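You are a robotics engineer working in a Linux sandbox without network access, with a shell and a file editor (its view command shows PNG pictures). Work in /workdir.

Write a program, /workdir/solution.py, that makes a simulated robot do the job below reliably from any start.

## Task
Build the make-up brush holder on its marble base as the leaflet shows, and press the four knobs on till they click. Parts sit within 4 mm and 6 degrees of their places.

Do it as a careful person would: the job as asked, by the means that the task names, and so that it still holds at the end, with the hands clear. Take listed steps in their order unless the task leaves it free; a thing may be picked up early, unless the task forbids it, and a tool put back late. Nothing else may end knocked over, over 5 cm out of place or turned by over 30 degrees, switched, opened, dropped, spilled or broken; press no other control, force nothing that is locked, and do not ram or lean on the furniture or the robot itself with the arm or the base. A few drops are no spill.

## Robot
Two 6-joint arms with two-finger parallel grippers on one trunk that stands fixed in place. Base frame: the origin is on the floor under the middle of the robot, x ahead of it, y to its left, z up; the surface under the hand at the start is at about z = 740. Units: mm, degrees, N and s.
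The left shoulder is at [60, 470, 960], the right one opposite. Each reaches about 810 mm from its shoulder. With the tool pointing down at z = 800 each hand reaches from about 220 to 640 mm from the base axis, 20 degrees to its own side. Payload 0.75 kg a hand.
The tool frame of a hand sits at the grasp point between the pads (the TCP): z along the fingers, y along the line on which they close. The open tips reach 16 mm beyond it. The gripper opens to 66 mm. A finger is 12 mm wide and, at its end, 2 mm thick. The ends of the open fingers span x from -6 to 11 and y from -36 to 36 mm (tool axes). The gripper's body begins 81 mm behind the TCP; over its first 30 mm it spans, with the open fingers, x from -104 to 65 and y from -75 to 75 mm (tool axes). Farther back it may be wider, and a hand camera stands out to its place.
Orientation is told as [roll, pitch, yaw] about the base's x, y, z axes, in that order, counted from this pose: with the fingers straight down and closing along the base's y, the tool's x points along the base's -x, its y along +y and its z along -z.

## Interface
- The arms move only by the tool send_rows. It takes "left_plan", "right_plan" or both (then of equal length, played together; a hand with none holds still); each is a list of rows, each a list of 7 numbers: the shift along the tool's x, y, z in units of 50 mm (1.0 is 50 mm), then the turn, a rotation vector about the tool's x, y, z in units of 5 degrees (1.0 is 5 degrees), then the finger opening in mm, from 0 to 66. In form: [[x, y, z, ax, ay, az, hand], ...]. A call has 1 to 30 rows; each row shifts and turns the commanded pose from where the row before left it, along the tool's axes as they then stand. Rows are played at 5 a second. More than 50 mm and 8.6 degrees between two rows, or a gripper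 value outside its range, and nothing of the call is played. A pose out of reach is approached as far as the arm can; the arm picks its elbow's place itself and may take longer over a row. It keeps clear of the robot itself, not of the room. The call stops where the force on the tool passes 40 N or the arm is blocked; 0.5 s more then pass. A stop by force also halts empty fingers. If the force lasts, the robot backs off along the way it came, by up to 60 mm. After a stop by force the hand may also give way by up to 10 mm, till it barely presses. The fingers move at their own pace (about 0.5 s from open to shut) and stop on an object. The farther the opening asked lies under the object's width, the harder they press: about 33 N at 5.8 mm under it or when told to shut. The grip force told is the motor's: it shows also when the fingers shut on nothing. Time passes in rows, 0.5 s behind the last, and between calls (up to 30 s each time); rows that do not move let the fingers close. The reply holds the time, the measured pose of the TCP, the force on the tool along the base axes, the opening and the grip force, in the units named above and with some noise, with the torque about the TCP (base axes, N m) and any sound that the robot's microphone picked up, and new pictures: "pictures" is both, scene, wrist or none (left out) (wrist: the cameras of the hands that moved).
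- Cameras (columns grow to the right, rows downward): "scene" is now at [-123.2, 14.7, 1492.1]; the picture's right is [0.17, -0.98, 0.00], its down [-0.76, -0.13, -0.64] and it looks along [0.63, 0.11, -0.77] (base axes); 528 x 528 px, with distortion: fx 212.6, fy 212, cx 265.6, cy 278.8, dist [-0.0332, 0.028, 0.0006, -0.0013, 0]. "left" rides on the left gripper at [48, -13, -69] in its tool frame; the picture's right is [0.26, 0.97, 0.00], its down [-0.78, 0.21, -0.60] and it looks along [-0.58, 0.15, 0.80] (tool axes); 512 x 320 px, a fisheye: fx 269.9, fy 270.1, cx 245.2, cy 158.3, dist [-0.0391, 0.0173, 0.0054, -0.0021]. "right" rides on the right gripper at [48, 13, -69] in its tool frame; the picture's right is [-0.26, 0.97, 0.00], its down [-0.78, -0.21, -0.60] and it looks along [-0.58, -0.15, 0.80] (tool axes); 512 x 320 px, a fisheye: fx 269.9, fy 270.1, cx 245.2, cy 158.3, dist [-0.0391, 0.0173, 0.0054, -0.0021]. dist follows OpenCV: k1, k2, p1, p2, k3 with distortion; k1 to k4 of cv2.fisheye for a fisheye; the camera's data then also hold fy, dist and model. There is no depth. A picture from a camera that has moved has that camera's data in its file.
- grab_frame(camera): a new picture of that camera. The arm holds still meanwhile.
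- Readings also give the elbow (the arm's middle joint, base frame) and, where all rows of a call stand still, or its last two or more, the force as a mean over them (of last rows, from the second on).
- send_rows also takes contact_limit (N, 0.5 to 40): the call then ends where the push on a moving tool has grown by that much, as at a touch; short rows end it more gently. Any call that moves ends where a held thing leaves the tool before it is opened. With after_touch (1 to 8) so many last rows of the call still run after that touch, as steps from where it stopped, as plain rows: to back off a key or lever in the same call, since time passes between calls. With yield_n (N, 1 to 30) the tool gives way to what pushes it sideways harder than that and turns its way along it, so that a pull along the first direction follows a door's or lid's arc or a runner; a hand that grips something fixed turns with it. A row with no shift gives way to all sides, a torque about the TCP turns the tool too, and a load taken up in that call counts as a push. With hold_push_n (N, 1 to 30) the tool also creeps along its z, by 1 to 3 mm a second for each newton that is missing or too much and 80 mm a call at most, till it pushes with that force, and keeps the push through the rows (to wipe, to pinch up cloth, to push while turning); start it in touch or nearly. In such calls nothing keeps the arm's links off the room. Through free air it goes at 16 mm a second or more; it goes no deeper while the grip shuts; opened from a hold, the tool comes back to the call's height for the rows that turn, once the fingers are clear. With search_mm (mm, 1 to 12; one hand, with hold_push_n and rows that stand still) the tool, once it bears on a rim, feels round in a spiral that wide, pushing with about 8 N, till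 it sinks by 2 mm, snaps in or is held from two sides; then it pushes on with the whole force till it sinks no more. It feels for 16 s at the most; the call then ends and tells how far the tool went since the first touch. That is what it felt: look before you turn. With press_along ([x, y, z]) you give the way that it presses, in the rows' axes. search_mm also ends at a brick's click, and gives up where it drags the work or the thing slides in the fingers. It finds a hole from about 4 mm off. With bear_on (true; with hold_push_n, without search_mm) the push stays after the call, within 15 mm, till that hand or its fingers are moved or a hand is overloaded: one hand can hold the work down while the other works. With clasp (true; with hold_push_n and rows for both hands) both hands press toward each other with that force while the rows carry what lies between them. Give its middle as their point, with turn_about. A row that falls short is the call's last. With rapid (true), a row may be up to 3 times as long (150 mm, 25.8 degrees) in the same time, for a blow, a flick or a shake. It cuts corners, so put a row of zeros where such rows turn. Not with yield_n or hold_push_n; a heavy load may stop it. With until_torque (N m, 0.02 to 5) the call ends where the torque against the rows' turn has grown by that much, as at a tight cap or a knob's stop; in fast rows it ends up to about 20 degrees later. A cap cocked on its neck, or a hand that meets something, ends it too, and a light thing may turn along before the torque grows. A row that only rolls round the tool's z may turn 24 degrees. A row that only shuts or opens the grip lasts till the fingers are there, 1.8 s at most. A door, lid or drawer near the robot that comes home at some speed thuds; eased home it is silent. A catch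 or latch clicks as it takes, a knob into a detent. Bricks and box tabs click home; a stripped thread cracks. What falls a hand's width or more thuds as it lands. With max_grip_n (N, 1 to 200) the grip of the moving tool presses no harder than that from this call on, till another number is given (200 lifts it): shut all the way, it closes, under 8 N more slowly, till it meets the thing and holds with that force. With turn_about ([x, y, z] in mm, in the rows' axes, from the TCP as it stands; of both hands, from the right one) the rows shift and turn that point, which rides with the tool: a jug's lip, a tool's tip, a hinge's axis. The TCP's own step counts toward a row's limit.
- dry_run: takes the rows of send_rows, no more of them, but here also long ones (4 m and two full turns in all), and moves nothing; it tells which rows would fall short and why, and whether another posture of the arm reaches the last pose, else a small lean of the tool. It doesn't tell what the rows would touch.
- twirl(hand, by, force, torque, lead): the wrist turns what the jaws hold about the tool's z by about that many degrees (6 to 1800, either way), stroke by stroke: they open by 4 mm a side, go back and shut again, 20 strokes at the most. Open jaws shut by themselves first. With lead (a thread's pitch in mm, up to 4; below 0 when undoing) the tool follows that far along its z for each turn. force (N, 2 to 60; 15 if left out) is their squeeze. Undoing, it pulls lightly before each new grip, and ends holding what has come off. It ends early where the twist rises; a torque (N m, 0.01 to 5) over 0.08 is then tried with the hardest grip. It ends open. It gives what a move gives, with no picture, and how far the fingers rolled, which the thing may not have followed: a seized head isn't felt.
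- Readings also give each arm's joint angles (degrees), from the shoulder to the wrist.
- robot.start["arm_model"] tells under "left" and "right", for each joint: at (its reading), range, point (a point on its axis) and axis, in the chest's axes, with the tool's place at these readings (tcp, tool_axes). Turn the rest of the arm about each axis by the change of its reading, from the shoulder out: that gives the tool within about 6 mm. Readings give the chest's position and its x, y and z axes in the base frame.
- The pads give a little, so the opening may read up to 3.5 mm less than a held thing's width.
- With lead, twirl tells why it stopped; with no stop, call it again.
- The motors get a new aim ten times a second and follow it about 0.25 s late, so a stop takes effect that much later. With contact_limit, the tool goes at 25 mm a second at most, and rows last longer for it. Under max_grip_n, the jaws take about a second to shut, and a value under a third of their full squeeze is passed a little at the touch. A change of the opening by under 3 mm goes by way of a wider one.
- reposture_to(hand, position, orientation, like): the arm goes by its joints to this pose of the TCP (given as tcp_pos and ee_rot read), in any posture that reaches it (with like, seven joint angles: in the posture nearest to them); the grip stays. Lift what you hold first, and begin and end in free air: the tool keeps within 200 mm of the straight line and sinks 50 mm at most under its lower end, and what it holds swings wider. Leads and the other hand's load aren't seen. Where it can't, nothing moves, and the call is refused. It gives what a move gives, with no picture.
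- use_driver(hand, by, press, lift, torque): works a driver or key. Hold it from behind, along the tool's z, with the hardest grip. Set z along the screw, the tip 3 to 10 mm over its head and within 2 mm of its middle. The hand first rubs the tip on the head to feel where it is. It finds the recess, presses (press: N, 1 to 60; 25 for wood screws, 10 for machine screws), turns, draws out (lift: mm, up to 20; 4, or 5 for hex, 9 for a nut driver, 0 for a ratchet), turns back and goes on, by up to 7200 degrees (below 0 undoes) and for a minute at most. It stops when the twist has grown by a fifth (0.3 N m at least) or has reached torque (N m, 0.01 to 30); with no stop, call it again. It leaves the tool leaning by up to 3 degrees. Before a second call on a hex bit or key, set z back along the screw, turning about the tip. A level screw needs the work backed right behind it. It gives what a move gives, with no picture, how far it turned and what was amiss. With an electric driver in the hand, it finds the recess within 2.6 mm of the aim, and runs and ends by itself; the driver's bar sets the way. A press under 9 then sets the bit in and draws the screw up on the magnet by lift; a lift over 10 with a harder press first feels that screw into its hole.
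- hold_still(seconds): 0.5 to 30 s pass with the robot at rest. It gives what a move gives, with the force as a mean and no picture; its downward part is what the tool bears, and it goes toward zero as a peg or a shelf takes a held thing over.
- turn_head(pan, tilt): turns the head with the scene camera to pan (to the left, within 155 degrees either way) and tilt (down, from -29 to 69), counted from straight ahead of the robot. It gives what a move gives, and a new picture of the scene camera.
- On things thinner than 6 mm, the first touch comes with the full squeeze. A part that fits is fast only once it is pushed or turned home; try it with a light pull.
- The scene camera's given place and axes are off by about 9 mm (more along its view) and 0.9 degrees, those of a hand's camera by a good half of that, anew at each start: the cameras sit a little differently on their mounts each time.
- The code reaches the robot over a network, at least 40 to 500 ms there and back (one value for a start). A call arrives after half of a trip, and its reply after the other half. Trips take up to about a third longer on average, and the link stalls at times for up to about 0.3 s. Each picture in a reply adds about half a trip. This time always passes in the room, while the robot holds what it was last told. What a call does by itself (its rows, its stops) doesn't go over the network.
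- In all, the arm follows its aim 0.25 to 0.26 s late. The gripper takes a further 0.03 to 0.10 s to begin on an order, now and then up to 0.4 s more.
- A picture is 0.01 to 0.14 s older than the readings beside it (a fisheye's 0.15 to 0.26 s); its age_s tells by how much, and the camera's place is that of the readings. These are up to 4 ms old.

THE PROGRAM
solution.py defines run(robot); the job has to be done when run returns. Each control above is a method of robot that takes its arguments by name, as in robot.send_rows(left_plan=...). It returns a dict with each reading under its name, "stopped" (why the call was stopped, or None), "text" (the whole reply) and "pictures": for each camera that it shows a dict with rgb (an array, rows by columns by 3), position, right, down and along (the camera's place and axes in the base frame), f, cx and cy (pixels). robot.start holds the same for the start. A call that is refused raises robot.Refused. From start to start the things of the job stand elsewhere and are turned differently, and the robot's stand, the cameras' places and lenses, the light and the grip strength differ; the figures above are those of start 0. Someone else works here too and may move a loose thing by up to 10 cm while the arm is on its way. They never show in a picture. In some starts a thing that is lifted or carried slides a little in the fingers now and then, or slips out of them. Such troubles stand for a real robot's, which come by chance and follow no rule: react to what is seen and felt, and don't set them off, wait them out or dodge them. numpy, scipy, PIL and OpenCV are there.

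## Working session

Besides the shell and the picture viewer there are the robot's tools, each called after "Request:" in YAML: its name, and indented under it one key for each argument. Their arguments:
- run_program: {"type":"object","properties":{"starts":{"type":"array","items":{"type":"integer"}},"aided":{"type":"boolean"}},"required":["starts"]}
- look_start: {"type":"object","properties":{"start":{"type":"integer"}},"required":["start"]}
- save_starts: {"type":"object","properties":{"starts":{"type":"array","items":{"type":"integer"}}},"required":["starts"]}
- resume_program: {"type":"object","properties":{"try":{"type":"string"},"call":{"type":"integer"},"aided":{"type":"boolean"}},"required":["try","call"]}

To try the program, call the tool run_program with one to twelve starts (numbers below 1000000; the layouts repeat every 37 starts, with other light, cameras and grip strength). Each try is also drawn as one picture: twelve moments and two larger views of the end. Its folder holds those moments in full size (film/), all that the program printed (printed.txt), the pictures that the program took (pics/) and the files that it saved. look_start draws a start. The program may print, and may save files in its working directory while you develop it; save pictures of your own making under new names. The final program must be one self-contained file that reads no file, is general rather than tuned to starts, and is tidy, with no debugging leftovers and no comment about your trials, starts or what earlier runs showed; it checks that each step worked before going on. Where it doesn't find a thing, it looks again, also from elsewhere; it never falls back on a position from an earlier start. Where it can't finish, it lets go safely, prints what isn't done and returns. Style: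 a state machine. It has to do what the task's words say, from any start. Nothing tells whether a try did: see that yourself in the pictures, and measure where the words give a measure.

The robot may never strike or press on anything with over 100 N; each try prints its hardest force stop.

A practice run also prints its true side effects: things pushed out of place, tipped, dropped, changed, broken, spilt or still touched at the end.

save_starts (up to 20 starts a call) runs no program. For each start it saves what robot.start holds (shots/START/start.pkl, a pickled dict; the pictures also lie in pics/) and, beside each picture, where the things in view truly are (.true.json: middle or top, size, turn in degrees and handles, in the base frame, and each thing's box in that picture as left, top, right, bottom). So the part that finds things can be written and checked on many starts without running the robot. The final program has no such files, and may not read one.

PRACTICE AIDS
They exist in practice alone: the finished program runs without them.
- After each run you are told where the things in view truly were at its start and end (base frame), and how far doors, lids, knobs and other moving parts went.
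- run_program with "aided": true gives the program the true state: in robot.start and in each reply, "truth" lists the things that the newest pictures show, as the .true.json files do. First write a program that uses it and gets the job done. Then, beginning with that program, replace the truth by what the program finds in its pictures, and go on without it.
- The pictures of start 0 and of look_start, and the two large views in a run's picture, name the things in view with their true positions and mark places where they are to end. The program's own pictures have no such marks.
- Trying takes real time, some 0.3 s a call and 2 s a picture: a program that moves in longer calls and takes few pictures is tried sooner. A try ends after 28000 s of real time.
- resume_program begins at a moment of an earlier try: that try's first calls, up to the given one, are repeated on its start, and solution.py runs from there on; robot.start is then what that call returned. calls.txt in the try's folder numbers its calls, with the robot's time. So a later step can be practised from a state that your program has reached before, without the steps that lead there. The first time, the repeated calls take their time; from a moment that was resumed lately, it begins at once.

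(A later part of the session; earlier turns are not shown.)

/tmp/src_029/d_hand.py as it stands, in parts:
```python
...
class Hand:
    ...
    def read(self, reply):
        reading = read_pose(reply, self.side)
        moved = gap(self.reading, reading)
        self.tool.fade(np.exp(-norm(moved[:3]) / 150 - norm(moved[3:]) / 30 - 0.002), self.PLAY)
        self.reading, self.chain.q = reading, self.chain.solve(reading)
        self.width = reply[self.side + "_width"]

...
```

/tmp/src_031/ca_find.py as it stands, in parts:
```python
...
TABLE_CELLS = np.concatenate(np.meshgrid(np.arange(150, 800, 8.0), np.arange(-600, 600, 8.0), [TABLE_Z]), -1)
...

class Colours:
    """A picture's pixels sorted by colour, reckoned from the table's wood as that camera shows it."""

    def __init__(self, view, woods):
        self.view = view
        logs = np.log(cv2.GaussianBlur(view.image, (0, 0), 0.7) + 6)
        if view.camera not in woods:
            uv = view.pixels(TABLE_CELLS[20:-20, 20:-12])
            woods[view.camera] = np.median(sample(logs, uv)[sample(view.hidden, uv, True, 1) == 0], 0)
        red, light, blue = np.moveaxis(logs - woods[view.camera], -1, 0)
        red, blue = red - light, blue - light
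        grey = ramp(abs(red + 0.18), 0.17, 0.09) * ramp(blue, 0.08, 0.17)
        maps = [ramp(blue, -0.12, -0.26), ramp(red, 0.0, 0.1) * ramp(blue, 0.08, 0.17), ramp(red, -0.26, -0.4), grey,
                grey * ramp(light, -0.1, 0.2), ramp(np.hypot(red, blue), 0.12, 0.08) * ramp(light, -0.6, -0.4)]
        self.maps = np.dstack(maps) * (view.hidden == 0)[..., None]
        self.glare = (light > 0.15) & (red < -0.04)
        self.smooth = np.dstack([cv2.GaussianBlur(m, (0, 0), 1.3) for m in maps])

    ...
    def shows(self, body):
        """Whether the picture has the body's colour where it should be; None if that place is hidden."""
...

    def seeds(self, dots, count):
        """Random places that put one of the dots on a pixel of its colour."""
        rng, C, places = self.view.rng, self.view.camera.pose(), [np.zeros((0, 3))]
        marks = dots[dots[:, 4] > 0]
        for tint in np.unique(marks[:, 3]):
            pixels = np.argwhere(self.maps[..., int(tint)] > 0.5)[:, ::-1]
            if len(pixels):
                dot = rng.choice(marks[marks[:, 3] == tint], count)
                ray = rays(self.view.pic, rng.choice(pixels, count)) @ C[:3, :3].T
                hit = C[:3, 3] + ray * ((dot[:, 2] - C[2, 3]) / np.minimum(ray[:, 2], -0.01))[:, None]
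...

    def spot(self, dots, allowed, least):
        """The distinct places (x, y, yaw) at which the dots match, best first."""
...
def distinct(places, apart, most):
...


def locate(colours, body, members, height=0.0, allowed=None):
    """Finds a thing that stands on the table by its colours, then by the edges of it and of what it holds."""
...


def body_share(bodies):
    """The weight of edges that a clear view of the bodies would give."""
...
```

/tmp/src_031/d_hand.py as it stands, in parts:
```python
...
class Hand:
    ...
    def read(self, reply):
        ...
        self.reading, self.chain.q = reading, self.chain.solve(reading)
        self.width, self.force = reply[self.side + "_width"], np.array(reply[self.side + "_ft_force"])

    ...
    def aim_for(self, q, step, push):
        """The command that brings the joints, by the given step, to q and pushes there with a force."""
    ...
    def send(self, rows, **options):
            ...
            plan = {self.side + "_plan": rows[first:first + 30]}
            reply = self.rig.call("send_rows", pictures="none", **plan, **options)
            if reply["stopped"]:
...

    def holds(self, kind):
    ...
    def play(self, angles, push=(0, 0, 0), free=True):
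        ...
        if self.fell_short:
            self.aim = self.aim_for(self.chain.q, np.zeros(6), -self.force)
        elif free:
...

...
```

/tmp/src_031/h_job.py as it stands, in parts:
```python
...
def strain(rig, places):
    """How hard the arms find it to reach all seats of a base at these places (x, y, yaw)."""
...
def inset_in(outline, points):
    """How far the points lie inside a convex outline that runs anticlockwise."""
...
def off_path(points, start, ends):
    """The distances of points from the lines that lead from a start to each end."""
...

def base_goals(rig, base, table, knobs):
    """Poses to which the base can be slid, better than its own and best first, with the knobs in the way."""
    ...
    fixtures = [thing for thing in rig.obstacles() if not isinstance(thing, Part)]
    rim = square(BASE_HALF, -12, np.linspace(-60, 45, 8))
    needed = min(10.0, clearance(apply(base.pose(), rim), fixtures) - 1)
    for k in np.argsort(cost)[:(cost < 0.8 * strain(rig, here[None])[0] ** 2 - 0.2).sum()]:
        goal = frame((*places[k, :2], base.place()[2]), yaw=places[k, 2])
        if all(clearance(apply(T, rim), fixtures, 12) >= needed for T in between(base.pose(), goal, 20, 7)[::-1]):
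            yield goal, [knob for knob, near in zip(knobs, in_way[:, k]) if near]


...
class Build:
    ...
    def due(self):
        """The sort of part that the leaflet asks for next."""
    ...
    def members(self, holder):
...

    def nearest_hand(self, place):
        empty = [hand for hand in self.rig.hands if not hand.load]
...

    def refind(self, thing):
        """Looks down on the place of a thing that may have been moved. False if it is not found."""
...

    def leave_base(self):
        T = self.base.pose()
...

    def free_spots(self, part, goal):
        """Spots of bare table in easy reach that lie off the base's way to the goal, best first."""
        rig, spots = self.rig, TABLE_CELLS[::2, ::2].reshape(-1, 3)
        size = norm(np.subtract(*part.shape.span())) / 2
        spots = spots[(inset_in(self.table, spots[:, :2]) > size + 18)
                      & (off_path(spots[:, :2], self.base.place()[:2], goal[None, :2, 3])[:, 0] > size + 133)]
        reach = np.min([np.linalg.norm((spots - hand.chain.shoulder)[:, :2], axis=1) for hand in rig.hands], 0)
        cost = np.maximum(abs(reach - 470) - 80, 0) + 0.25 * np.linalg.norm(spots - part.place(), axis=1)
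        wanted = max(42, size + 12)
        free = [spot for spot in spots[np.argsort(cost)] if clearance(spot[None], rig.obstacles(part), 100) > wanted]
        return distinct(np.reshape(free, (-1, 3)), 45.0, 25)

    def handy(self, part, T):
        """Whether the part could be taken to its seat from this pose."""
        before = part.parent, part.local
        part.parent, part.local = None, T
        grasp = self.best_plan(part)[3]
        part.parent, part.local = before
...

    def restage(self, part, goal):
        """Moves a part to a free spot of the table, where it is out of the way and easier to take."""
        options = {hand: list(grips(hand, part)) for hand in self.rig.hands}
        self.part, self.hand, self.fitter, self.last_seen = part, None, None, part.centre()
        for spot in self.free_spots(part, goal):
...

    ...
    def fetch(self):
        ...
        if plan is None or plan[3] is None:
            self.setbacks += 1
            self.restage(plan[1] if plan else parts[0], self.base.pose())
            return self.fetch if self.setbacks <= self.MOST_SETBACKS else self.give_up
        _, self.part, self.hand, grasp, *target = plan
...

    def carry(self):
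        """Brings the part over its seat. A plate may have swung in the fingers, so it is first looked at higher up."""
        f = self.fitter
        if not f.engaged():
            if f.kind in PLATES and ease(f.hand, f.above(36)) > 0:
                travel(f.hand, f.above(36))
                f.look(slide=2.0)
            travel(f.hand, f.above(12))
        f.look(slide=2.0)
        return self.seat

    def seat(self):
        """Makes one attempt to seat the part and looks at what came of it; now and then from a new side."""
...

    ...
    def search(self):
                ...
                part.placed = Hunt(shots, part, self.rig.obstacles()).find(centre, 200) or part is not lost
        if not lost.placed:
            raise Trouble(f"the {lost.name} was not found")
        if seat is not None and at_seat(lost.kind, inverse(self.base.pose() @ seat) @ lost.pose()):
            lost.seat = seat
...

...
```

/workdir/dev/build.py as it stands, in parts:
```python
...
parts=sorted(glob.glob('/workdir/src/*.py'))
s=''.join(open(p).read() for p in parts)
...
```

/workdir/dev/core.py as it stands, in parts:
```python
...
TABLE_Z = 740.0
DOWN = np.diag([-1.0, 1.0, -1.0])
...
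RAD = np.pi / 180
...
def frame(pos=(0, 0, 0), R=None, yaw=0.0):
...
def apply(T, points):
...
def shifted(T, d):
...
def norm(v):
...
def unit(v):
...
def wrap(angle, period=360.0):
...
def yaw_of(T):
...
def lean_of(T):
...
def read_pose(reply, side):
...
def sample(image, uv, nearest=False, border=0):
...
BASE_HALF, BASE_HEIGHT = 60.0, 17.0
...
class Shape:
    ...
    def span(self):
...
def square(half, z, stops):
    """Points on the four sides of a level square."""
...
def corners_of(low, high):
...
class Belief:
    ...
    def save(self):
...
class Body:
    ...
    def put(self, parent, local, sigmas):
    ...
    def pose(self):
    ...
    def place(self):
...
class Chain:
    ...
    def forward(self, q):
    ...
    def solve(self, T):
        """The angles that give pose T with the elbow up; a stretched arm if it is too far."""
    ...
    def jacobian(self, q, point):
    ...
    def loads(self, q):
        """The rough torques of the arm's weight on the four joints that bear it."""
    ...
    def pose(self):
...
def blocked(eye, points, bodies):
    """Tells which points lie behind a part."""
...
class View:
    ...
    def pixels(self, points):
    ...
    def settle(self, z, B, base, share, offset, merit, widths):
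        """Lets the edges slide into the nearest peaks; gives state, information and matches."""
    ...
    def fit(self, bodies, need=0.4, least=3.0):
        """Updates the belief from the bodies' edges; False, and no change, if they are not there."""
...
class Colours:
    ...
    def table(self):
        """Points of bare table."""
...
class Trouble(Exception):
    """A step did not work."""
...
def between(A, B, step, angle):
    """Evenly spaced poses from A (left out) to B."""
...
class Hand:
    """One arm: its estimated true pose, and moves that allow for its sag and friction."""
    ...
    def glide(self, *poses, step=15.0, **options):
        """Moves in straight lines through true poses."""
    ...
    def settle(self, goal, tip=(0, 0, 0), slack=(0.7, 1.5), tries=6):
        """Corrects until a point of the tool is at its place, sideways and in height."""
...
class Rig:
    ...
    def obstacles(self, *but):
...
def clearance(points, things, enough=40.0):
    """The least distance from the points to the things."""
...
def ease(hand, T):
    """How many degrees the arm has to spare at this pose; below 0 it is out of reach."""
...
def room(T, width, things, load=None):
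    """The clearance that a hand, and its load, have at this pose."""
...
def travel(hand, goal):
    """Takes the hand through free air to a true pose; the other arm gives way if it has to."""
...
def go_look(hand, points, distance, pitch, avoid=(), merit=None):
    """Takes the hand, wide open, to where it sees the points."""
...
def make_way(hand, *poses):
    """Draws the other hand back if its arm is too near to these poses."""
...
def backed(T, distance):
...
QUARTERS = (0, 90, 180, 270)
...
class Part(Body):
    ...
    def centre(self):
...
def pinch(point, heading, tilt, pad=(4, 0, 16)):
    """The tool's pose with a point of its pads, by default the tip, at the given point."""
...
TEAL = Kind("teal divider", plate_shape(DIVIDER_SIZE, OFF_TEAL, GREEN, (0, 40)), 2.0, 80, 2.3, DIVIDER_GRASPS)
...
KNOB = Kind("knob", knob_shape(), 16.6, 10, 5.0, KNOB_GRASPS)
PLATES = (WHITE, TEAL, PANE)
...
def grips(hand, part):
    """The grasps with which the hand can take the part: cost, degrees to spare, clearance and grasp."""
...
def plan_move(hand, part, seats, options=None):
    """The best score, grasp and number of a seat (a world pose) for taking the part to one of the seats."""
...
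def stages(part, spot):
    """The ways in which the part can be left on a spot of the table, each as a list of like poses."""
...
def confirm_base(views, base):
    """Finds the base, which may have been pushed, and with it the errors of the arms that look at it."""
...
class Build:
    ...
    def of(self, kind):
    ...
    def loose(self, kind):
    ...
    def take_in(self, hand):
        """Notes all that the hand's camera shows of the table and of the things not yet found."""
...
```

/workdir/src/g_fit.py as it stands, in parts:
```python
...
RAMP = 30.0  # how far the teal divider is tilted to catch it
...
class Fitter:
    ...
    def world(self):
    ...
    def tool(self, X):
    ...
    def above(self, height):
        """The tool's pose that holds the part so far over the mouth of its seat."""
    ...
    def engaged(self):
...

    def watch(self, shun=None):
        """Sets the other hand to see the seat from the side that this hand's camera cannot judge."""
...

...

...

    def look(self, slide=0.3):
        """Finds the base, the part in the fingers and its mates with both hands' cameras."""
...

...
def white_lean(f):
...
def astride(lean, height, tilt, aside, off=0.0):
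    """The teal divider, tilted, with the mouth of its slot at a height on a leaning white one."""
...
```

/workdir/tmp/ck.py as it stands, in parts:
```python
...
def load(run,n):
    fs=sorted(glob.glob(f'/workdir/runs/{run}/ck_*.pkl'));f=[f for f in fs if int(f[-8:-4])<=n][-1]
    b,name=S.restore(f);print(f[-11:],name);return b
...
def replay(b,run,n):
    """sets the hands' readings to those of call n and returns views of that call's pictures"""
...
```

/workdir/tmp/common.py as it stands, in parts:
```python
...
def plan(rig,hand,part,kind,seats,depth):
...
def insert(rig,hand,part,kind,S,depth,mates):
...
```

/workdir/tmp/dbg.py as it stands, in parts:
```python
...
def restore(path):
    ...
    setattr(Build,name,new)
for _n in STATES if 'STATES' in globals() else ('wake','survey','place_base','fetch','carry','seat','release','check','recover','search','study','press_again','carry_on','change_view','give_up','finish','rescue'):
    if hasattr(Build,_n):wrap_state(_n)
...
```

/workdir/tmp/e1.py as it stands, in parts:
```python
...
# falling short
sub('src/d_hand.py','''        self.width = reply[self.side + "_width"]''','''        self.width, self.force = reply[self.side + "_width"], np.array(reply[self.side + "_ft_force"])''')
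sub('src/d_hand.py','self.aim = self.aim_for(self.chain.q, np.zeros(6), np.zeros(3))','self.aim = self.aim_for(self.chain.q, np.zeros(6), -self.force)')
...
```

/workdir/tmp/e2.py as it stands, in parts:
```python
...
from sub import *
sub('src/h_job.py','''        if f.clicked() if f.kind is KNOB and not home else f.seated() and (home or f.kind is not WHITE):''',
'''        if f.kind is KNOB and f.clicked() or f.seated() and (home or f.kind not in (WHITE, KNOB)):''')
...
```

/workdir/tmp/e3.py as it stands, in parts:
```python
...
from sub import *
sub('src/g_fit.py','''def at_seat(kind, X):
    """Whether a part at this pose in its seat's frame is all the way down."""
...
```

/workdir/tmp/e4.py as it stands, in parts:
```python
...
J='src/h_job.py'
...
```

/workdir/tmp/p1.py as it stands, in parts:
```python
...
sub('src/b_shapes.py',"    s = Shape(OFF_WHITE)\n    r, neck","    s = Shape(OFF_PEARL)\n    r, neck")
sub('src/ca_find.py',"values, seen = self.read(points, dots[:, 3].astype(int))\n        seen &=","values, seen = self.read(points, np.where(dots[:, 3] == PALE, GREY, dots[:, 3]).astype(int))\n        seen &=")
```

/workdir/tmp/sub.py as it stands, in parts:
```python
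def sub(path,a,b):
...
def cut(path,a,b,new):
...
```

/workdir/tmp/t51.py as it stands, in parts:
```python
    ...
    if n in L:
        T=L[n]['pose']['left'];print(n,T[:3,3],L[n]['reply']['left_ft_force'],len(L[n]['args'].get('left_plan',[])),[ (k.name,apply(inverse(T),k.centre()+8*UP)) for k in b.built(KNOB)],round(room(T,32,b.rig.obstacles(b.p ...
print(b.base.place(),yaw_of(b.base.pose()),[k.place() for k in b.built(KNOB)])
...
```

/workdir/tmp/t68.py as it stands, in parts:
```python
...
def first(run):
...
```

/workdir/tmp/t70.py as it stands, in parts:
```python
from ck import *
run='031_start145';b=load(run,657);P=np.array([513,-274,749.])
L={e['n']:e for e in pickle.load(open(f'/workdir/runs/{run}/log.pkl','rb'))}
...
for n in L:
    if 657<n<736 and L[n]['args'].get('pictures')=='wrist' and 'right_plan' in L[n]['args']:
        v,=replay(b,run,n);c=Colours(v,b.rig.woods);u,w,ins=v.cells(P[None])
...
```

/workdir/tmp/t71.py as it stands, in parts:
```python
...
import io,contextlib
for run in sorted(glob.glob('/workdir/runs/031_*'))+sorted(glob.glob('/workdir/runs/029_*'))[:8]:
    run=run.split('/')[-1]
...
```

```bash
cd /workdir/tmp; cat > t73.py <<'E'
from ck import *
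np.set_printoptions(precision=2)
b=load('031_start188',441)
for run in('031_start69','031_start126','031_start116','029_start70'):
  for h in b.rig.hands:
    X=[];Y=[];Ld=[]
    for e in pickle.load(open(f'/workdir/runs/{run}/log.pkl','rb')):
        r=e['reply']
        if h.side+'_plan' in e['args']:
            q=h.chain.solve(read_pose(r,h.side));J=h.chain.jacobian(q,h.chain.forward(q)[:3,3])
            tq=-(np.array(r[h.side+'_ft_force'])@J[:3]/RAD/1000+np.array(r[h.side+'_ft_torque'])@J[3:])
            X.append(tq);Y.append(h.chain.solve(e['aim'][h.side])-q);l=h.chain.loads(q);Ld.append([0,.15*l[0],.1*l[1],0,0,0])
    X,Y,Ld=map(np.array,(X,Y,Ld))
    res=Y-(X/Hand.STIFFNESS-Ld)
    print(run,h.side,'res',res.mean(0),res.std(0),'old',(Y+Ld).std(0),'slope',np.array([np.polyfit(X[:,k]/Hand.STIFFNESS[k],(Y+Ld)[:,k],1)[0] for k in range(6)]))
E
python t73.py
```

```text
ck_0441.pkl fetch
031_start69 left res [-0.04  0.19  0.03  0.12 -0.16 -0.09] [0.36 0.59 0.52 0.79 1.68 1.37] old [0.21 0.74 0.59 0.27 0.37 1.33] slope [ 0.12  1.37  0.7   0.04 -0.02 -0.15]
031_start69 right res [-0.07  0.19  0.07  0.07 -0.21  0.01] [1.2  0.82 0.84 1.77 2.37 6.56] old [0.97 0.94 0.87 1.48 0.4  6.58] slope [-0.11  1.42  0.59  0.21  0.    1.87]
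031_start126 left res [-0.03  0.31  0.05 -0.01 -0.02  0.27] [0.83 1.15 0.68 1.   2.46 3.19] old [0.76 1.2  0.79 0.2  0.85 3.2 ] slope [ 0.2   0.96  0.73  0.03 -0.02  1.25]
031_start126 right res [ 0.04  0.32  0.05  0.17 -0.31 -0.34] [1.04 1.21 1.01 1.35 2.79 5.76] old [0.8  1.27 0.91 0.98 1.39 5.76] slope [ 0.04  1.06  0.21  0.19  0.09 -0.29]
031_start116 left res [-0.03  0.27 -0.09 -0.06 -0.25  0.02] [0.45 0.51 0.39 0.89 1.89 0.33] old [0.15 0.71 0.42 0.23 0.37 0.25] slope [0.07 1.39 0.53 0.04 0.02 0.09]
031_start116 right res [-0.1   0.3   0.04 -0.38  0.13  0.25] [0.62 0.78 0.63 1.83 2.53 3.54] old [0.44 0.91 0.67 0.46 0.4  3.53] slope [0.36 1.04 0.56 0.1  0.01 0.18]
029_start70 left res [-0.02  0.18  0.06  0.01 -0.25 -0.04] [0.38 0.58 0.34 0.8  2.1  0.39] old [0.17 0.73 0.41 0.22 0.29 0.32] slope [ 0.11  1.23  0.6   0.06 -0.04 -0.11]
029_start70 right res [-0.06  0.18 -0.01  0.03 -0.44 -0.01] [0.69 0.67 0.53 1.1  2.68 0.44] old [0.14 0.86 0.55 0.31 0.55 0.34] slope [-0.    1.24  0.53  0.02  0.02 -0.03]
```

```bash
cd /workdir/tmp; cat > t74.py <<'E'
from ck import *
import io,contextlib
for run in sorted(glob.glob('/workdir/runs/031_*')):
    run=run.split('/')[-1]
    with contextlib.redirect_stdout(io.StringIO()):b=load(run,900)
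    ys=[apply(t.pose(),corners_of(*t.shape.span()))[:,1] for t in (b.board,b.rack)]
    print(run[9:],b.table.min(0),b.table.max(0),'things y',round(np.min(ys)),round(np.max(ys)),'leaflet',b.leaflet.place()[:2].round())
E
python t74.py; grep -n "\[550" -A6 ../runs/031_start108/log.txt | cut -c1-200 | head -12; grep -n "def hand_axes" -A5 ../src/*.py
```

```text
107 [ 254. -456.] [798. 592.] things y -240 511 leaflet [742. 168.]
108 [ 174. -600.] [798. 592.] things y -137 602 leaflet [650. 214.]
112 [ 182. -440.] [798. 592.] things y -235 497 leaflet [613. 168.]
116 [ 222. -448.] [798. 592.] things y -240 480 leaflet [686. 125.]
124 [ 230. -496.] [798. 592.] things y -288 454 leaflet [702. 164.]
126 [ 214. -496.] [798. 592.] things y -286 450 leaflet [723.  92.]
129 [ 222. -600.] [798. 592.] things y -300 444 leaflet [653. 121.]
145 [ 174. -600.] [798. 592.] things y -137 602 leaflet [659. 217.]
151 [ 230. -600.] [798. 592.] things y -291 426 leaflet [705. 153.]
165 [ 158. -600.] [798. 592.] things y -260 585 leaflet [629. 229.]
188 [ 198. -520.] [798. 592.] things y -292 425 leaflet [703. 151.]
69 [ 174. -440.] [798. 592.] things y -245 487 leaflet [681. 121.]
391:[550 877s] TROUBLE Gone('the marble base is not where it should be')
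392:[550 877s] == recover
393:[550 877s] == carry_on
394-   locate v158 marble base False
395-[553 882s] note_knobs [ 293. -149.] [517. 376.] [316. 151.]
396-[553 882s] == change_view
397-[555 885s] == carry
398-       v159 marbl  r:0.67/18 l!0.00/0; knob  l:0.58/6 r:0.84/7; top  r:0.69/37 l:0.86/25;
399-[556 886s] look [ 1.   1.4 20.8  0.4 -0.5  0.2] [0.4 0.6 0.3] [-0.7  0.1  0.7 -0.   0.   0.4]
../src/a_geom.py:107:def hand_axes(heading, tilt=0.0):
../src/a_geom.py-108-    """Tool pointing down, its camera looking along heading, the fingers tilted that way."""
../src/a_geom.py-109-    return turn([0, 0, heading]) @ turn([0, -tilt, 0]) @ DOWN
../src/a_geom.py-110-
../src/a_geom.py-111-
../src/a_geom.py-112-def read_pose(reply, side):
```

```bash
cd /workdir; cat > tmp/e4.py <<'E'
import sys;sys.path.insert(0,'/workdir/tmp')
from sub import *
sub('src/ca_find.py','''            uv = view.pixels(TABLE_CELLS[20:-20, 20:-12])
            woods[view.camera] = np.median(sample(logs, uv)[sample(view.hidden, uv, True, 1) == 0], 0)
''','''            uv = view.pixels(TABLE_CELLS[20:-20, 20:-12])
            woods[view.camera] = wood_among(sample(logs, uv)[sample(view.hidden, uv, True, 1) == 0])
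''')
sub('src/ca_find.py','''class Colours:''','''def wood_among(samples):
    """The table's colour: the commonest among the warmer samples, since the floor and the boards are greyer."""
    warmth = samples[:, 0] - samples[:, 2]
    middle = np.percentile(warmth, 80)
    for _ in range(3):
        alike = abs(warmth - middle) < 0.1
        middle = np.median(warmth[alike])
    return np.median(samples[alike], 0)


class Colours:''')
cut('src/ca_find.py','''def locate(''','''def body_share''','''def open_dots(view, body, members):
    """The coloured dots of a thing and of what it holds, less those that were hidden where it last stood."""
    pieces, dots = [body, *members], []
    for piece in pieces:
        own = piece.shape.dots
        if body.placed:
            others = [other for other in pieces if other is not piece]
            own = own[~blocked(view.camera.place(), apply(piece.pose(), own[:, :3]), others)]
        dots.append(np.c_[apply(np.eye(4) if piece is body else piece.local, own[:, :3]), own[:, 3:]])
    return np.concatenate(dots)


def locate(colours, body, members, height=0.0, allowed=None):
    """Finds a thing that stands on the table by its colours, then by the edges of it and of what it holds."""
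    view, belief, results = colours.view, body.belief, []
    dots = open_dots(view, body, members) + (0, 0, TABLE_Z + height, 0, 0)
    edged = [piece for piece in (body, *members) if len(piece.shape.rows)]
    before, saved = (body.parent, body.placed, view.bodies), belief.save()
    view.bodies = list({*view.bodies, body, *members})
    for x, y, yaw in colours.spot(dots, allowed, 0.55)[:4]:
        body.put(None, frame((x, y, TABLE_Z + height), yaw=yaw), [4, 4, 0.4, 0.15, 0.15, 2.5])
        if view.fit(edged, need=0.42, least=0.25 * body_share(edged)):
            if body in edged or sum(colours.shows(member) is True for member in members) >= 0.7 * len(members):
                results.append(((view.support - 0.25) * view.exposed, belief.save()))
        belief.restore(saved)
    if results:
        belief.restore(max(results, key=lambda result: result[0])[1])
    else:
        body.parent, body.placed, view.bodies = before
    return bool(results)


''')
sub('src/d_hand.py','self.aim_for(self.chain.q, np.zeros(6), -self.force)','self.aim_for(self.chain.q, np.zeros(6), np.asarray(push))')
sub('src/d_hand.py','''        self.width, self.force = reply[self.side + "_width"], np.array(reply[self.side + "_ft_force"])''','''        self.width = reply[self.side + "_width"]''')
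E
python tmp/e4.py; python dev/build.py tmp/dbg.py; cd tmp; cat > t75.py <<'E'
from ck import *
import io,contextlib,re
# locate: replay the first survey of each run
for run in sorted(glob.glob('/workdir/runs/031_*'))+['/workdir/runs/027_start33','/workdir/runs/029_start72','/workdir/runs/029_start32']:
    run=run.split('/')[-1];ck=int(sorted(glob.glob(f'/workdir/runs/{run}/ck_*.pkl'))[0][-8:-4])
    with contextlib.redirect_stdout(io.StringIO()):b=load(run,ck)
    L={e['n']:e for e in pickle.load(open(f'/workdir/runs/{run}/log.pkl','rb'))};out=[];b.rig.woods={}
    old={t.name:(t.place().copy(),yaw_of(t.pose())) for t in(b.base,b.rack,b.board)}
    for t in(b.base,b.rack,b.board):t.placed=False
    for k in b.of(KNOB):k.placed=False
    ns=[n for n in L if n<=ck and L[n]['args'].get('pictures')=='wrist' and [r for p in('left_plan','right_plan') for r in L[n]['args'].get(p,[])][0][6]==66]
    for i,n in enumerate(ns):
        if L[n-1]['args'].get('pictures')!='wrist' and len(L[n-1]['args'].get('left_plan',L[n-1]['args'].get('right_plan',[])))==3 and n+1 in ns:continue
        v,=replay(b,run,n);b.rig.look=lambda *h:[v];was={t:t.placed for t in(b.base,b.rack,b.board)}
        b.take_in(b.rig.left if v.who=='l' else b.rig.right)
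        for t in was:
            if t.placed and not was[t]:out.append('%s@%d d%.0f y%.0f'%(t.name[:5],n,norm(t.place()-old[t.name][0]),wrap(yaw_of(t.pose())-old[t.name][1])))
    print(run[9:],*out,[k.place()[:2].round().astype(int).tolist() for k in b.loose(KNOB)],b.table.min(0),sep=' | ')
E
python t75.py
```

```text
107 | marbl@11 d1 y90 | rack@11 d2 y0 | board@28 d6 y-1 | [[353, -26], [346, -195], [445, -159], [528, -332]] | [ 238. -600.]
108 | marbl@11 d1 y-90 | rack@11 d2 y0 | board@28 d1 y-0 | [[386, 227], [294, -149], [514, -271], [564, -192]] | [ 174. -600.]
112 | marbl@11 d2 y0 | rack@11 d1 y0 | board@28 d1 y0 | [[542, 63], [328, -197], [273, -149], [665, -139]] | [ 182. -440.]
116 | marbl@11 d2 y-180 | rack@11 d2 y0 | board@28 d1 y0 | [[591, 118], [478, -310], [594, -10], [611, -185]] | [ 222. -448.]
124 | marbl@11 d1 y90 | rack@11 d1 y-0 | board@28 d1 y0 | [[338, -249], [294, -211], [676, -296], [554, -44]] | [ 230. -496.]
126 | rack@11 d1 y-0 | marbl@14 d0 y-180 | board@28 d1 y-0 | [[599, 77], [290, -307], [506, -356], [629, -136]] | [ 214. -496.]
129 | rack@11 d1 y-0 | marbl@14 d1 y-90 | board@28 d1 y0 | [[395, -221], [301, -329], [456, -185], [560, -433]] | [ 222. -600.]
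145 | marbl@11 d1 y0 | rack@11 d2 y0 | board@31 d0 y0 | [[294, -147], [386, 228], [515, -268], [566, -193]] | [ 174. -600.]
151 | rack@11 d1 y0 | marbl@14 d1 y90 | board@28 d0 y-0 | [[288, 108], [442, -300], [568, -40], [644, -65]] | [ 230. -600.]
165 | rack@11 d278 y180 | marbl@14 d4 y-91 | board@28 d2 y-0 | [[360, 38], [447, -329], [575, -55], [634, -199]] | [ 158. -600.]
188 | marbl@11 d1 y-90 | board@28 d0 y-0 | [[291, 107], [440, -305], [566, -49], [641, -77]] | [ 198. -520.]
69 | marbl@11 d1 y0 | rack@11 d1 y-0 | board@28 d1 y0 | [[430, -259], [322, -361], [558, -49], [539, -181]] | [ 174. -440.]
33 | marbl@11 d2 y90 | board@26 d1 y0 | [[353, -27], [344, -196], [529, -333], [441, -167]] | [ 278. -448.]
72 | marbl@11 d1 y90 | rack@11 d1 y-0 | board@28 d1 y-0 | [[353, -58], [379, -350], [604, -44], [626, -156]] | [ 222. -504.]
32 | marbl@11 d1 y-90 | rack@11 d1 y0 | board@28 d1 y-0 | [[421, -253], [314, -359], [545, -41], [529, -174]] | [ 158. -440.]
```

```bash
cd /workdir/tmp; python t68.py 031_start188 031_start151 031_start107 031_start112 031_start124 031_start129 029_start130 029_start154 2>&1 | grep -v "^ck" | awk '{c[$1]++; if(c[$1]<=3)print}' | cut -c1-130
```

```text
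031_start188 [438.6 195.8   1.3] 0.61 True 0.55/31 [None, None, True, True, True, True] 20.68
031_start188 [437.5 155.    1. ] 0.50 True 0.51/26 [None, None, None, True, True, True] 20.68
031_start151 [432.  200.9   1.8] 0.65 True 0.49/37 [True, None, True, True, True, True] 20.68
031_start151 [431.  160.3   2.4] 0.50 True 0.50/27 [None, None, False, True, True, True] 20.68
031_start151 [456.  202.1   5.7] 0.53 True 0.49/36 [True, None, True, True, True, True] 20.68
031_start107 [548.4 266.2  22.3] 0.65 True 0.53/47 [True, True, True, True, True, True] 20.68
031_start107 [508.7 251.4  18.6] 0.53 False 0.23/46 [True, True, True, True, True, True] 20.68
031_start107 [ 422.1  520.1 -157.8] 0.51 False 0.28/36 [False, None, True, True, True, True] 20.68
031_start112 [396.9 259.8   7.8] 0.85 True 0.58/55 [True, True, True, True, True, True] 20.68
031_start112 [ 364.   542.6 -173.3] 0.72 True 0.44/43 [None, None, True, True, True, True] 20.68
031_start112 [414.  260.3  13.4] 0.73 True 0.58/55 [True, True, True, True, True, True] 20.68
031_start124 [437.2 214.2  12.9] 0.68 True 0.49/38 [True, None, True, True, True, True] 20.68
031_start124 [ 373.   490.7 -167.6] 0.62 False 0.29/46 [False, None, True, True, True, True] 20.68
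031_start124 [418.8 209.6  12.5] 0.59 False 0.29/36 [True, None, True, True, True, True] 20.68
031_start129 [425.7 222.   -3.7] 0.72 True 0.59/44 [True, None, True, True, True, True] 20.68
031_start129 [437.8 503.7 177.1] 0.54 True 0.37/47 [False, False, True, True, True, True] 20.68
031_start129 [383.4 224.5  -3.4] 0.59 False 0.21/49 [True, None, True, True, True, True] 20.68
029_start130 [441.8 207.8  -4.4] 0.67 True 0.51/38 [True, None, True, True, True, True] 20.68
029_start130 [399.8 214.7 -11.4] 0.56 False 0.22/38 [True, None, True, True, True, True] 20.68
029_start130 [433.7 168.2  -4.7] 0.55 True 0.49/28 [None, None, False, True, True, True] 20.68
029_start154 [332.1 216.   -0.7] 0.87 True 0.58/57 [True, True, True, True, True, True] 20.68
029_start154 [313.4 217.8  -6.5] 0.71 True 0.40/59 [True, True, True, True, True, True] 20.68
029_start154 [341.8 497.3 179.1] 0.70 True 0.49/48 [False, False, True, True, True, True] 20.68
```

```bash
cd /workdir; cat > tmp/e5.py <<'E'
import sys;sys.path.insert(0,'/workdir/tmp')
from sub import *
sub('src/ca_find.py','''            if body in edged or sum(colours.shows(member) is True for member in members) >= 0.7 * len(members):
''','''            if body in edged or colours.shows_most(members):
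''')
sub('src/ca_find.py','''    def seeds(self''','''    def shows_most(self, bodies):
        """Whether most of the bodies show, and of two sorts: a row of like things would match in several places."""
        shown = [body.shape for body in bodies if self.shows(body)]
        return len(shown) >= 0.6 * len(bodies) and len(set(shown)) >= min(2, len({body.shape for body in bodies}))

    def seeds(self''')
# spots
cut('src/h_job.py','''    def free_spots(self''','''    def handy''','''    def free_spots(self, part, goal):
        """Spots of bare table in easy reach that lie off the base's way to the goal, best first.

        A part that is due may have to change hands, so both arms should reach it.
        """
        rig, spots = self.rig, TABLE_CELLS[::2, ::2].reshape(-1, 3)
        size = norm(np.subtract(*part.shape.span())) / 2
        spots = spots[self.on_table(spots[:, :2], size + 18)
                      & (off_path(spots[:, :2], self.base.place()[:2], goal[None, :2, 3])[:, 0] > size + 133)]
        reach = np.array([np.linalg.norm((spots - hand.chain.shoulder)[:, :2], axis=1) for hand in rig.hands])
        cost = (np.maximum(abs(reach.min(0) - 470) - 80, 0) + 0.25 * np.linalg.norm(spots - part.place(), axis=1)
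                + 0.5 * reach.max(0) * (part.kind is self.due()))
        wanted = max(42, size + 12)
        free = [spot for spot in spots[np.argsort(cost)] if clearance(spot[None], rig.obstacles(part), 100) > wanted]
        return distinct(np.reshape(free, (-1, 3)), 45.0, 30)

''')
sub('src/h_job.py','''    def nearest_hand(self''','''    def on_table(self, points, inset):
        """Which points lie well inside the table. The floor may look like it, so they keep near the parts' holders."""
        sides = [apply(holder.pose(), corners_of(*holder.shape.span()))[:, 1] for holder in (self.board, self.rack)]
        between_holders = (points[:, 1] > np.min(sides) - 70) & (points[:, 1] < np.max(sides))
        return between_holders & (inset_in(self.table, points) > inset)

    def nearest_hand(self''')
# a part that is missing from its holder: find the holder anew
sub('src/h_job.py','''        if not lost.placed:
            raise Trouble(f"the {lost.name} was not found")
''','''        if not lost.placed and lost.parent in (self.board, self.rack):
            lost.placed, lost.parent.placed = True, False
        elif not lost.placed:
            raise Trouble(f"the {lost.name} was not found")
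''')
# watcher
cut('src/g_fit.py','''    def watch(self''','''    def look(self''','''    def stops(self):
        """The heights at which the part is looked at on its way down. A plate may have swung in the fingers."""
        return [36, 12] if self.kind in PLATES and ease(self.hand, self.above(36)) > 0 else [12]

    def watch(self, shun=None):
        """Sets the other hand to see the seat from the side that this hand's camera cannot judge."""
        poses = [self.tool(np.eye(4))] + [self.above(height) for height in self.stops()]
        if self.kind is TEAL:
            poses.append(self.tool(astride(white_lean(self), 85, RAMP * np.sign(white_lean(self)), 0)))

        def merit(eye):
            across = abs(unit((eye - self.world()[:3, 3])[:2]) @ unit(poses[0][:2, 1]))
            return -2 * abs(across - 0.8) - (0 if shun is None else 4 * (norm(eye - shun) < 70))

        try:
            go_look(self.watcher, apply(self.world(), self.sights), 160, 38, poses, merit)
        except Trouble:
            if norm(self.pose()[:2, 3]) < 60:
                raise
            travel(self.hand, poses[1])  # this arm may have been in the other's way
            self.watch(shun)

''')
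cut('src/h_job.py','''    def carry(self):''','''    def seat(self):''','''    def carry(self):
        f = self.fitter
        for height in [None] if f.engaged() else f.stops():
            if height:
                travel(f.hand, f.above(height))
            f.look(slide=2.0)
        return self.seat

''')
E
python tmp/e5.py; python tmp/lint.py; sed -n '/def search/,/return self.survey/p' src/h_job.py | tail -14; cat src/cb_hunt.py | sed -n '/def find/,$p'
```

```text
            found = confirm(views, lost, [guess(lost, doubt) for doubt in LEAN_DOUBTS], need=0.48)
            lost.placed = bool(found) and False not in [shot.shows(lost) for shot in shots]
        seat, lost.seat = lost.seat, lost.seat if lost.placed else None
        for part in sorted([lost] + near, key=lambda part: part.kind is not FRAME):
            if not part.placed:
                part.placed = Hunt(shots, part, self.rig.obstacles()).find(centre, 200) or part is not lost
        if not lost.placed and lost.parent in (self.board, self.rack):
            lost.placed, lost.parent.placed = True, False
        elif not lost.placed:
            raise Trouble(f"the {lost.name} was not found")
        if seat is not None and at_seat(lost.kind, inverse(self.base.pose() @ seat) @ lost.pose()):
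            lost.seat = seat
            lost.put(self.base, seat, LEAN_DOUBTS[-1])
        return self.survey
    def find(self, centre, reach):
        """Places the part at the pose whose edges match best. False if none does."""
        part, views, belief = self.part, [shot.view for shot in self.shots], self.part.belief
        start, parent, best, most = belief.save(), part.parent, None, 4.0
        for T in self.poses(centre, reach):
            belief.restore(start)
            part.put(None, T, np.zeros(6))
            part.loosen([3, 3, 3, 4, 4, 10], T @ frame(self.middle))
            fitted = [view for view in views if view.fit([part], need=0.36)]
            surplus = sum((view.support - 0.3) * view.exposed for view in fitted) * (1 + 0.02 * T[2, 2])
            if len(fitted) > 1 and surplus > most:
                best, most = belief.save(), surplus
        belief.restore(best or start)
        part.parent = None if best else parent
        return best is not None
```

```bash
cd /workdir; cat > tmp/e6.py <<'E'
import sys;sys.path.insert(0,'/workdir/tmp')
from sub import *
sub('src/h_job.py','if not lost.placed and lost.parent in (self.board, self.rack):','if not lost.placed and lost.origin is None and lost.parent is not None:  # its holder may have been mistaken')
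sub('src/h_job.py','''def base_goals(rig, base, table, knobs):''','''def clear_slide(base, goal, things):
    """Whether the base can slide to the goal without coming near the things."""
    rim = square(BASE_HALF, -12, np.linspace(-60, 45, 8))
    needed = min(10.0, clearance(apply(base.pose(), rim), things) - 1)
    return all(clearance(apply(T, rim), things, 12) >= needed for T in between(base.pose(), goal, 20, 7)[::-1])


def shoves(rig, base):
    """Ways of pushing the base a little: hand, its pose in the base's frame and goal; best first."""
    things = [thing for thing in rig.obstacles(base) if thing.parent is not base]
    options = []
    for yaw, distance in itertools.product(QUARTERS, (45, 75, 105)):
        goal = base.pose() @ frame(yaw=yaw) @ frame((distance, 0, 0)) @ frame(yaw=-yaw)
        cost = strain(rig, np.array([[*goal[:2, 3], yaw_of(goal)]]))[0] ** 2 + distance / 100
        options += [(cost, yaw, goal)] * clear_slide(base, goal, things)
    for _, yaw, goal in sorted(options, key=lambda option: option[0]):
        for tilt, hand in itertools.product((32, 25, 39, 15), rig.hands):
            touch = frame(yaw=yaw) @ pinch((-BASE_HALF - 5, 0, -10), 0, tilt)
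            first = base.pose() @ before_touch(touch)
            path = [backed(first, 50), first, *between(first, goal @ touch, 40, 15)]
            if (min(ease(hand, T) for T in path) > 2 and min(room(T, 50, things) for T in path) > 3
                    and room(first, 50, rig.obstacles()) > 3):
                yield hand, touch, goal
                break


def before_touch(touch):
    return shifted(touch, 14 * unit(touch[:3, 3] * (1, 1, 0)))


def base_goals(rig, base, table, knobs):''')
cut('src/h_job.py','''    rim = square(BASE_HALF, -12, np.linspace(-60, 45, 8))
    needed = min(10.0, clearance(apply(base.pose(), rim), fixtures) - 1)''','''    for k in np.argsort(cost)''','')
sub('src/h_job.py','''        if all(clearance(apply(T, rim), fixtures, 12) >= needed for T in between(base.pose(), goal, 20, 7)[::-1]):''','''        if clear_slide(base, goal, fixtures):''')
sub('src/h_job.py','''    def leave_base(self):''','''    def graspable(self, part, goal):
        """Whether a hand could take the part if the base stood at the goal."""
        before, self.base.local = self.base.local, goal
        found = any(next(grips(hand, part), None) for hand in self.rig.hands)
        self.base.local = before
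        return found

    def shove(self):
        """Pushes the base, low down and with both fingertips, away from a part that leaves the hands no room."""
        rig, base = self.rig, self.base
        for hand, touch, goal in shoves(rig, base):
            if self.on_table(goal[None, :2, 3], 72)[0] and self.graspable(self.part, goal):
                way = goal[:3, 3] - base.place()
                make_way(hand, backed(base.pose() @ touch, 60), base.pose() @ touch, goal @ touch)
                self.hand, hand.opening = hand, 50.0
                travel(hand, backed(base.pose() @ before_touch(touch), 50))
                confirm_base(rig.look(hand), base)
                hand.glide(base.pose() @ before_touch(touch), step=8)
                hand.settle(base.pose() @ before_touch(touch), slack=(2.5, 1.5), tries=3)
                hand.glide(shifted(base.pose() @ touch, way), step=6, push=3 * unit(way), free=False)
                base.local = shifted(base.pose(), (hand.pose() - base.pose() @ touch)[:3, 3] * (1, 1, 0))
                self.leave_base()
                self.refind(base)
                self.misses = []
                return self.survey
        raise Trouble(f"there is no room to take the {self.part.name}")

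    def leave_base(self):''')
sub('src/h_job.py','''            self.setbacks += 1
            self.restage(plan[1] if plan else parts[0], self.base.pose())
''','''            self.part, self.setbacks = plan[1] if plan else parts[0], self.setbacks + 1
            self.hand, self.last_seen = None, self.part.centre()
            if self.setbacks in range(3, self.MOST_SETBACKS) and not self.graspable(self.part, self.base.pose()):
                return self.shove
            self.restage(self.part, self.base.pose())
''')
sub('src/h_job.py','self.part, self.hand, self.fitter, self.last_seen = part, None, None, part.centre()','self.part, self.hand, self.fitter, self.last_seen = part, None, None, part.centre()')
E
python tmp/e6.py; python tmp/lint.py; sed -i "s/'press_again','carry_on'/'press_again','shove','carry_on'/" tmp/dbg.py; python dev/build.py tmp/dbg.py; cd tmp; cat > t76.py <<'E'
from ck import *
import time
b=load('031_start151',745);b.part=b.loose(KNOB)[0];t=time.time()
for h,touch,goal in shoves(b.rig,b.base):print(h.side,goal[:3,3],round(lean_of(touch@frame(R=DOWN))),b.on_table(goal[None,:2,3],72),b.graspable(b.part,goal),round(time.time()-t,1))
b=load('031_start145',735);k=b.loose(KNOB)[0];sp=b.free_spots(k,b.base.pose());print(sp[:12,:2].tolist())
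options = {hand: list(grips(hand, k)) for hand in b.rig.hands}
for spot in sp[:5]:
    for poses in stages(k,spot):
        p=max([(*plan_move(h,k,poses,options[h]),h) for h in options],key=lambda p:p[0]);print(spot,round(p[0]) if p[1] is not None else None,p[1] is not None and b.handy(k,poses[p[2]]))
b=load('031_start108',550);v,=replay(b,'031_start108',553);c=Colours(v,b.rig.woods);p=b.base.place().copy()
print(locate(c,b.base,b.members(b.base),BASE_HEIGHT),b.base.place()-p)
E
python t76.py; tail -3 log.txt
```

```text
ck_0745.pkl recover
ck_0735.pkl recover
[[246.0, -8.0], [214.0, -40.0], [214.0, 24.0], [262.0, -56.0], [262.0, 40.0], [230.0, -88.0], [262.0, -120.0], [374.0, -184.0], [326.0, -184.0], [422.0, -184.0], [470.0, -184.0], [214.0, -136.0]]
[246.  -8. 740.] 12 True
[214. -40. 740.] 12 True
[214.  24. 740.] 11 True
[262. -56. 740.] 12 True
[262.  40. 740.] 12 True
ck_0550.pkl recover
True [-0.3 -0.3  0.2]
   locate v900 marble base True r:0.66/89 [281.8 201.6 757. ] 77
```

```bash
cd /workdir; wc -l src/*.py; cat tmp/t76.py; cat tmp/x_unclick.py; cat tmp/ck.py
```

```text
   148 src/a_geom.py
   279 src/b_shapes.py
   381 src/c_filter.py
   150 src/ca_find.py
    80 src/cb_hunt.py
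   216 src/d_hand.py
   201 src/e_plan.py
   198 src/f_parts.py
   386 src/g_fit.py
   615 src/h_job.py
  2654 total
from ck import *
import time
b=load('031_start151',745);b.part=b.loose(KNOB)[0];t=time.time()
for h,touch,goal in shoves(b.rig,b.base):print(h.side,goal[:3,3],round(lean_of(touch@frame(R=DOWN))),b.on_table(goal[None,:2,3],72),b.graspable(b.part,goal),round(time.time()-t,1))
b=load('031_start145',735);k=b.loose(KNOB)[0];sp=b.free_spots(k,b.base.pose());print(sp[:12,:2].tolist())
options = {hand: list(grips(hand, k)) for hand in b.rig.hands}
for spot in sp[:5]:
    for poses in stages(k,spot):
        p=max([(*plan_move(h,k,poses,options[h]),h) for h in options],key=lambda p:p[0]);print(spot,round(p[0]) if p[1] is not None else None,p[1] is not None and b.handy(k,poses[p[2]]))
b=load('031_start108',550);v,=replay(b,'031_start108',553);c=Colours(v,b.rig.woods);p=b.base.place().copy()
print(locate(c,b.base,b.members(b.base),BASE_HEIGHT),b.base.place()-p)
_sk=seat_knob
def _soft(f,attempt):
    if sum(isinstance(t,Part) and t.kind is KNOB and t.seat is not None for t in f.rig.things)<3 or attempt:return _sk(f,attempt)
    note('SABOTAGE: no press')
    press=f.press
    def gentle(*poses,**k):
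        if 'push' in k:return
        press(*[shifted(X,(max(X[2,3],3.6)-X[2,3])*UP) for X in poses],**k)
    f.press=gentle
    try:return _sk(f,attempt)
    finally:del f.press
ROUTINES[KNOB]=_soft
import sys,os,glob,pickle;sys.path.insert(0,'/workdir')
os.chdir('/workdir/tmp')
import solution as S
from solution import *
class Fake:
    Refused=type('Refused',(Exception,),{})
    def dry_run(self,**k):return {'text':'every row is in reach'}
S.ROBOT[0]=Fake()
def load(run,n):
    fs=sorted(glob.glob(f'/workdir/runs/{run}/ck_*.pkl'));f=[f for f in fs if int(f[-8:-4])<=n][-1]
    b,name=S.restore(f);print(f[-11:],name);return b
import json
def replay(b,run,n):
    """sets the hands' readings to those of call n and returns views of that call's pictures"""
    L={e['n']:e for e in pickle.load(open(f'/workdir/runs/{run}/log.pkl','rb'))}
    for h in b.rig.hands:h.read(L[n]['reply'])
    vs=[];num=sorted({int(os.path.basename(f).split('_')[0]) for f in glob.glob(f'/workdir/runs/{run}/pics/*.png')})[1:]
    n=num[[k for k in L if L[k]['args'].get('pictures')=='wrist'].index(n)]
    for h in b.rig.hands:
        p=f'/workdir/runs/{run}/pics/{n:03d}_{h.side}'
        if os.path.exists(p+'.png'):
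            pic=json.load(open(p+'.json'));pic['rgb']=cv2.imread(p+'.png')[...,::-1].copy()
            v=View(pic,h.camera,b.rig.obstacles(),b.rig.hulls(h));v.nv=900+len(vs);v.who=h.side[0];v.fitted=[];vs.append(v)
    return vs
def zoom(v,body,name,half=40,s=10):
    c=v.pixels(apply(body.pose(),body.shape.cloud().mean(0)));x0,y0=(c-half).astype(int)
    im=np.pad(v.pic['rgb'][...,::-1],((half*2,)*2,(half*2,)*2,(0,0)))[y0+2*half:y0+4*half,x0+2*half:x0+4*half]
    im=cv2.resize(im.copy(),None,fx=s,fy=s,interpolation=cv2.INTER_CUBIC)
    m,share,sl=v.edges([body]);off,mer=v.peaks(m,4,body.shape.faint);uv,n=m[:,:2],m[:,2:4]
    for p,nn,o,m in zip(uv,n,off,mer):
        P=lambda q:tuple(int(a) for a in (q-(x0,y0)+.5)*s)
        cv2.circle(im,P(p),2,(0,255,0),-1)
        for oo,mm in zip(o,m):
            if mm>0.15:cv2.circle(im,P(p+nn*oo),2,(0,0,255) if mm>.5 else (255,0,0),-1)
    cv2.imwrite(name,(255*(im[::-1,::-1]/255.)**.75).astype(np.uint8))
```

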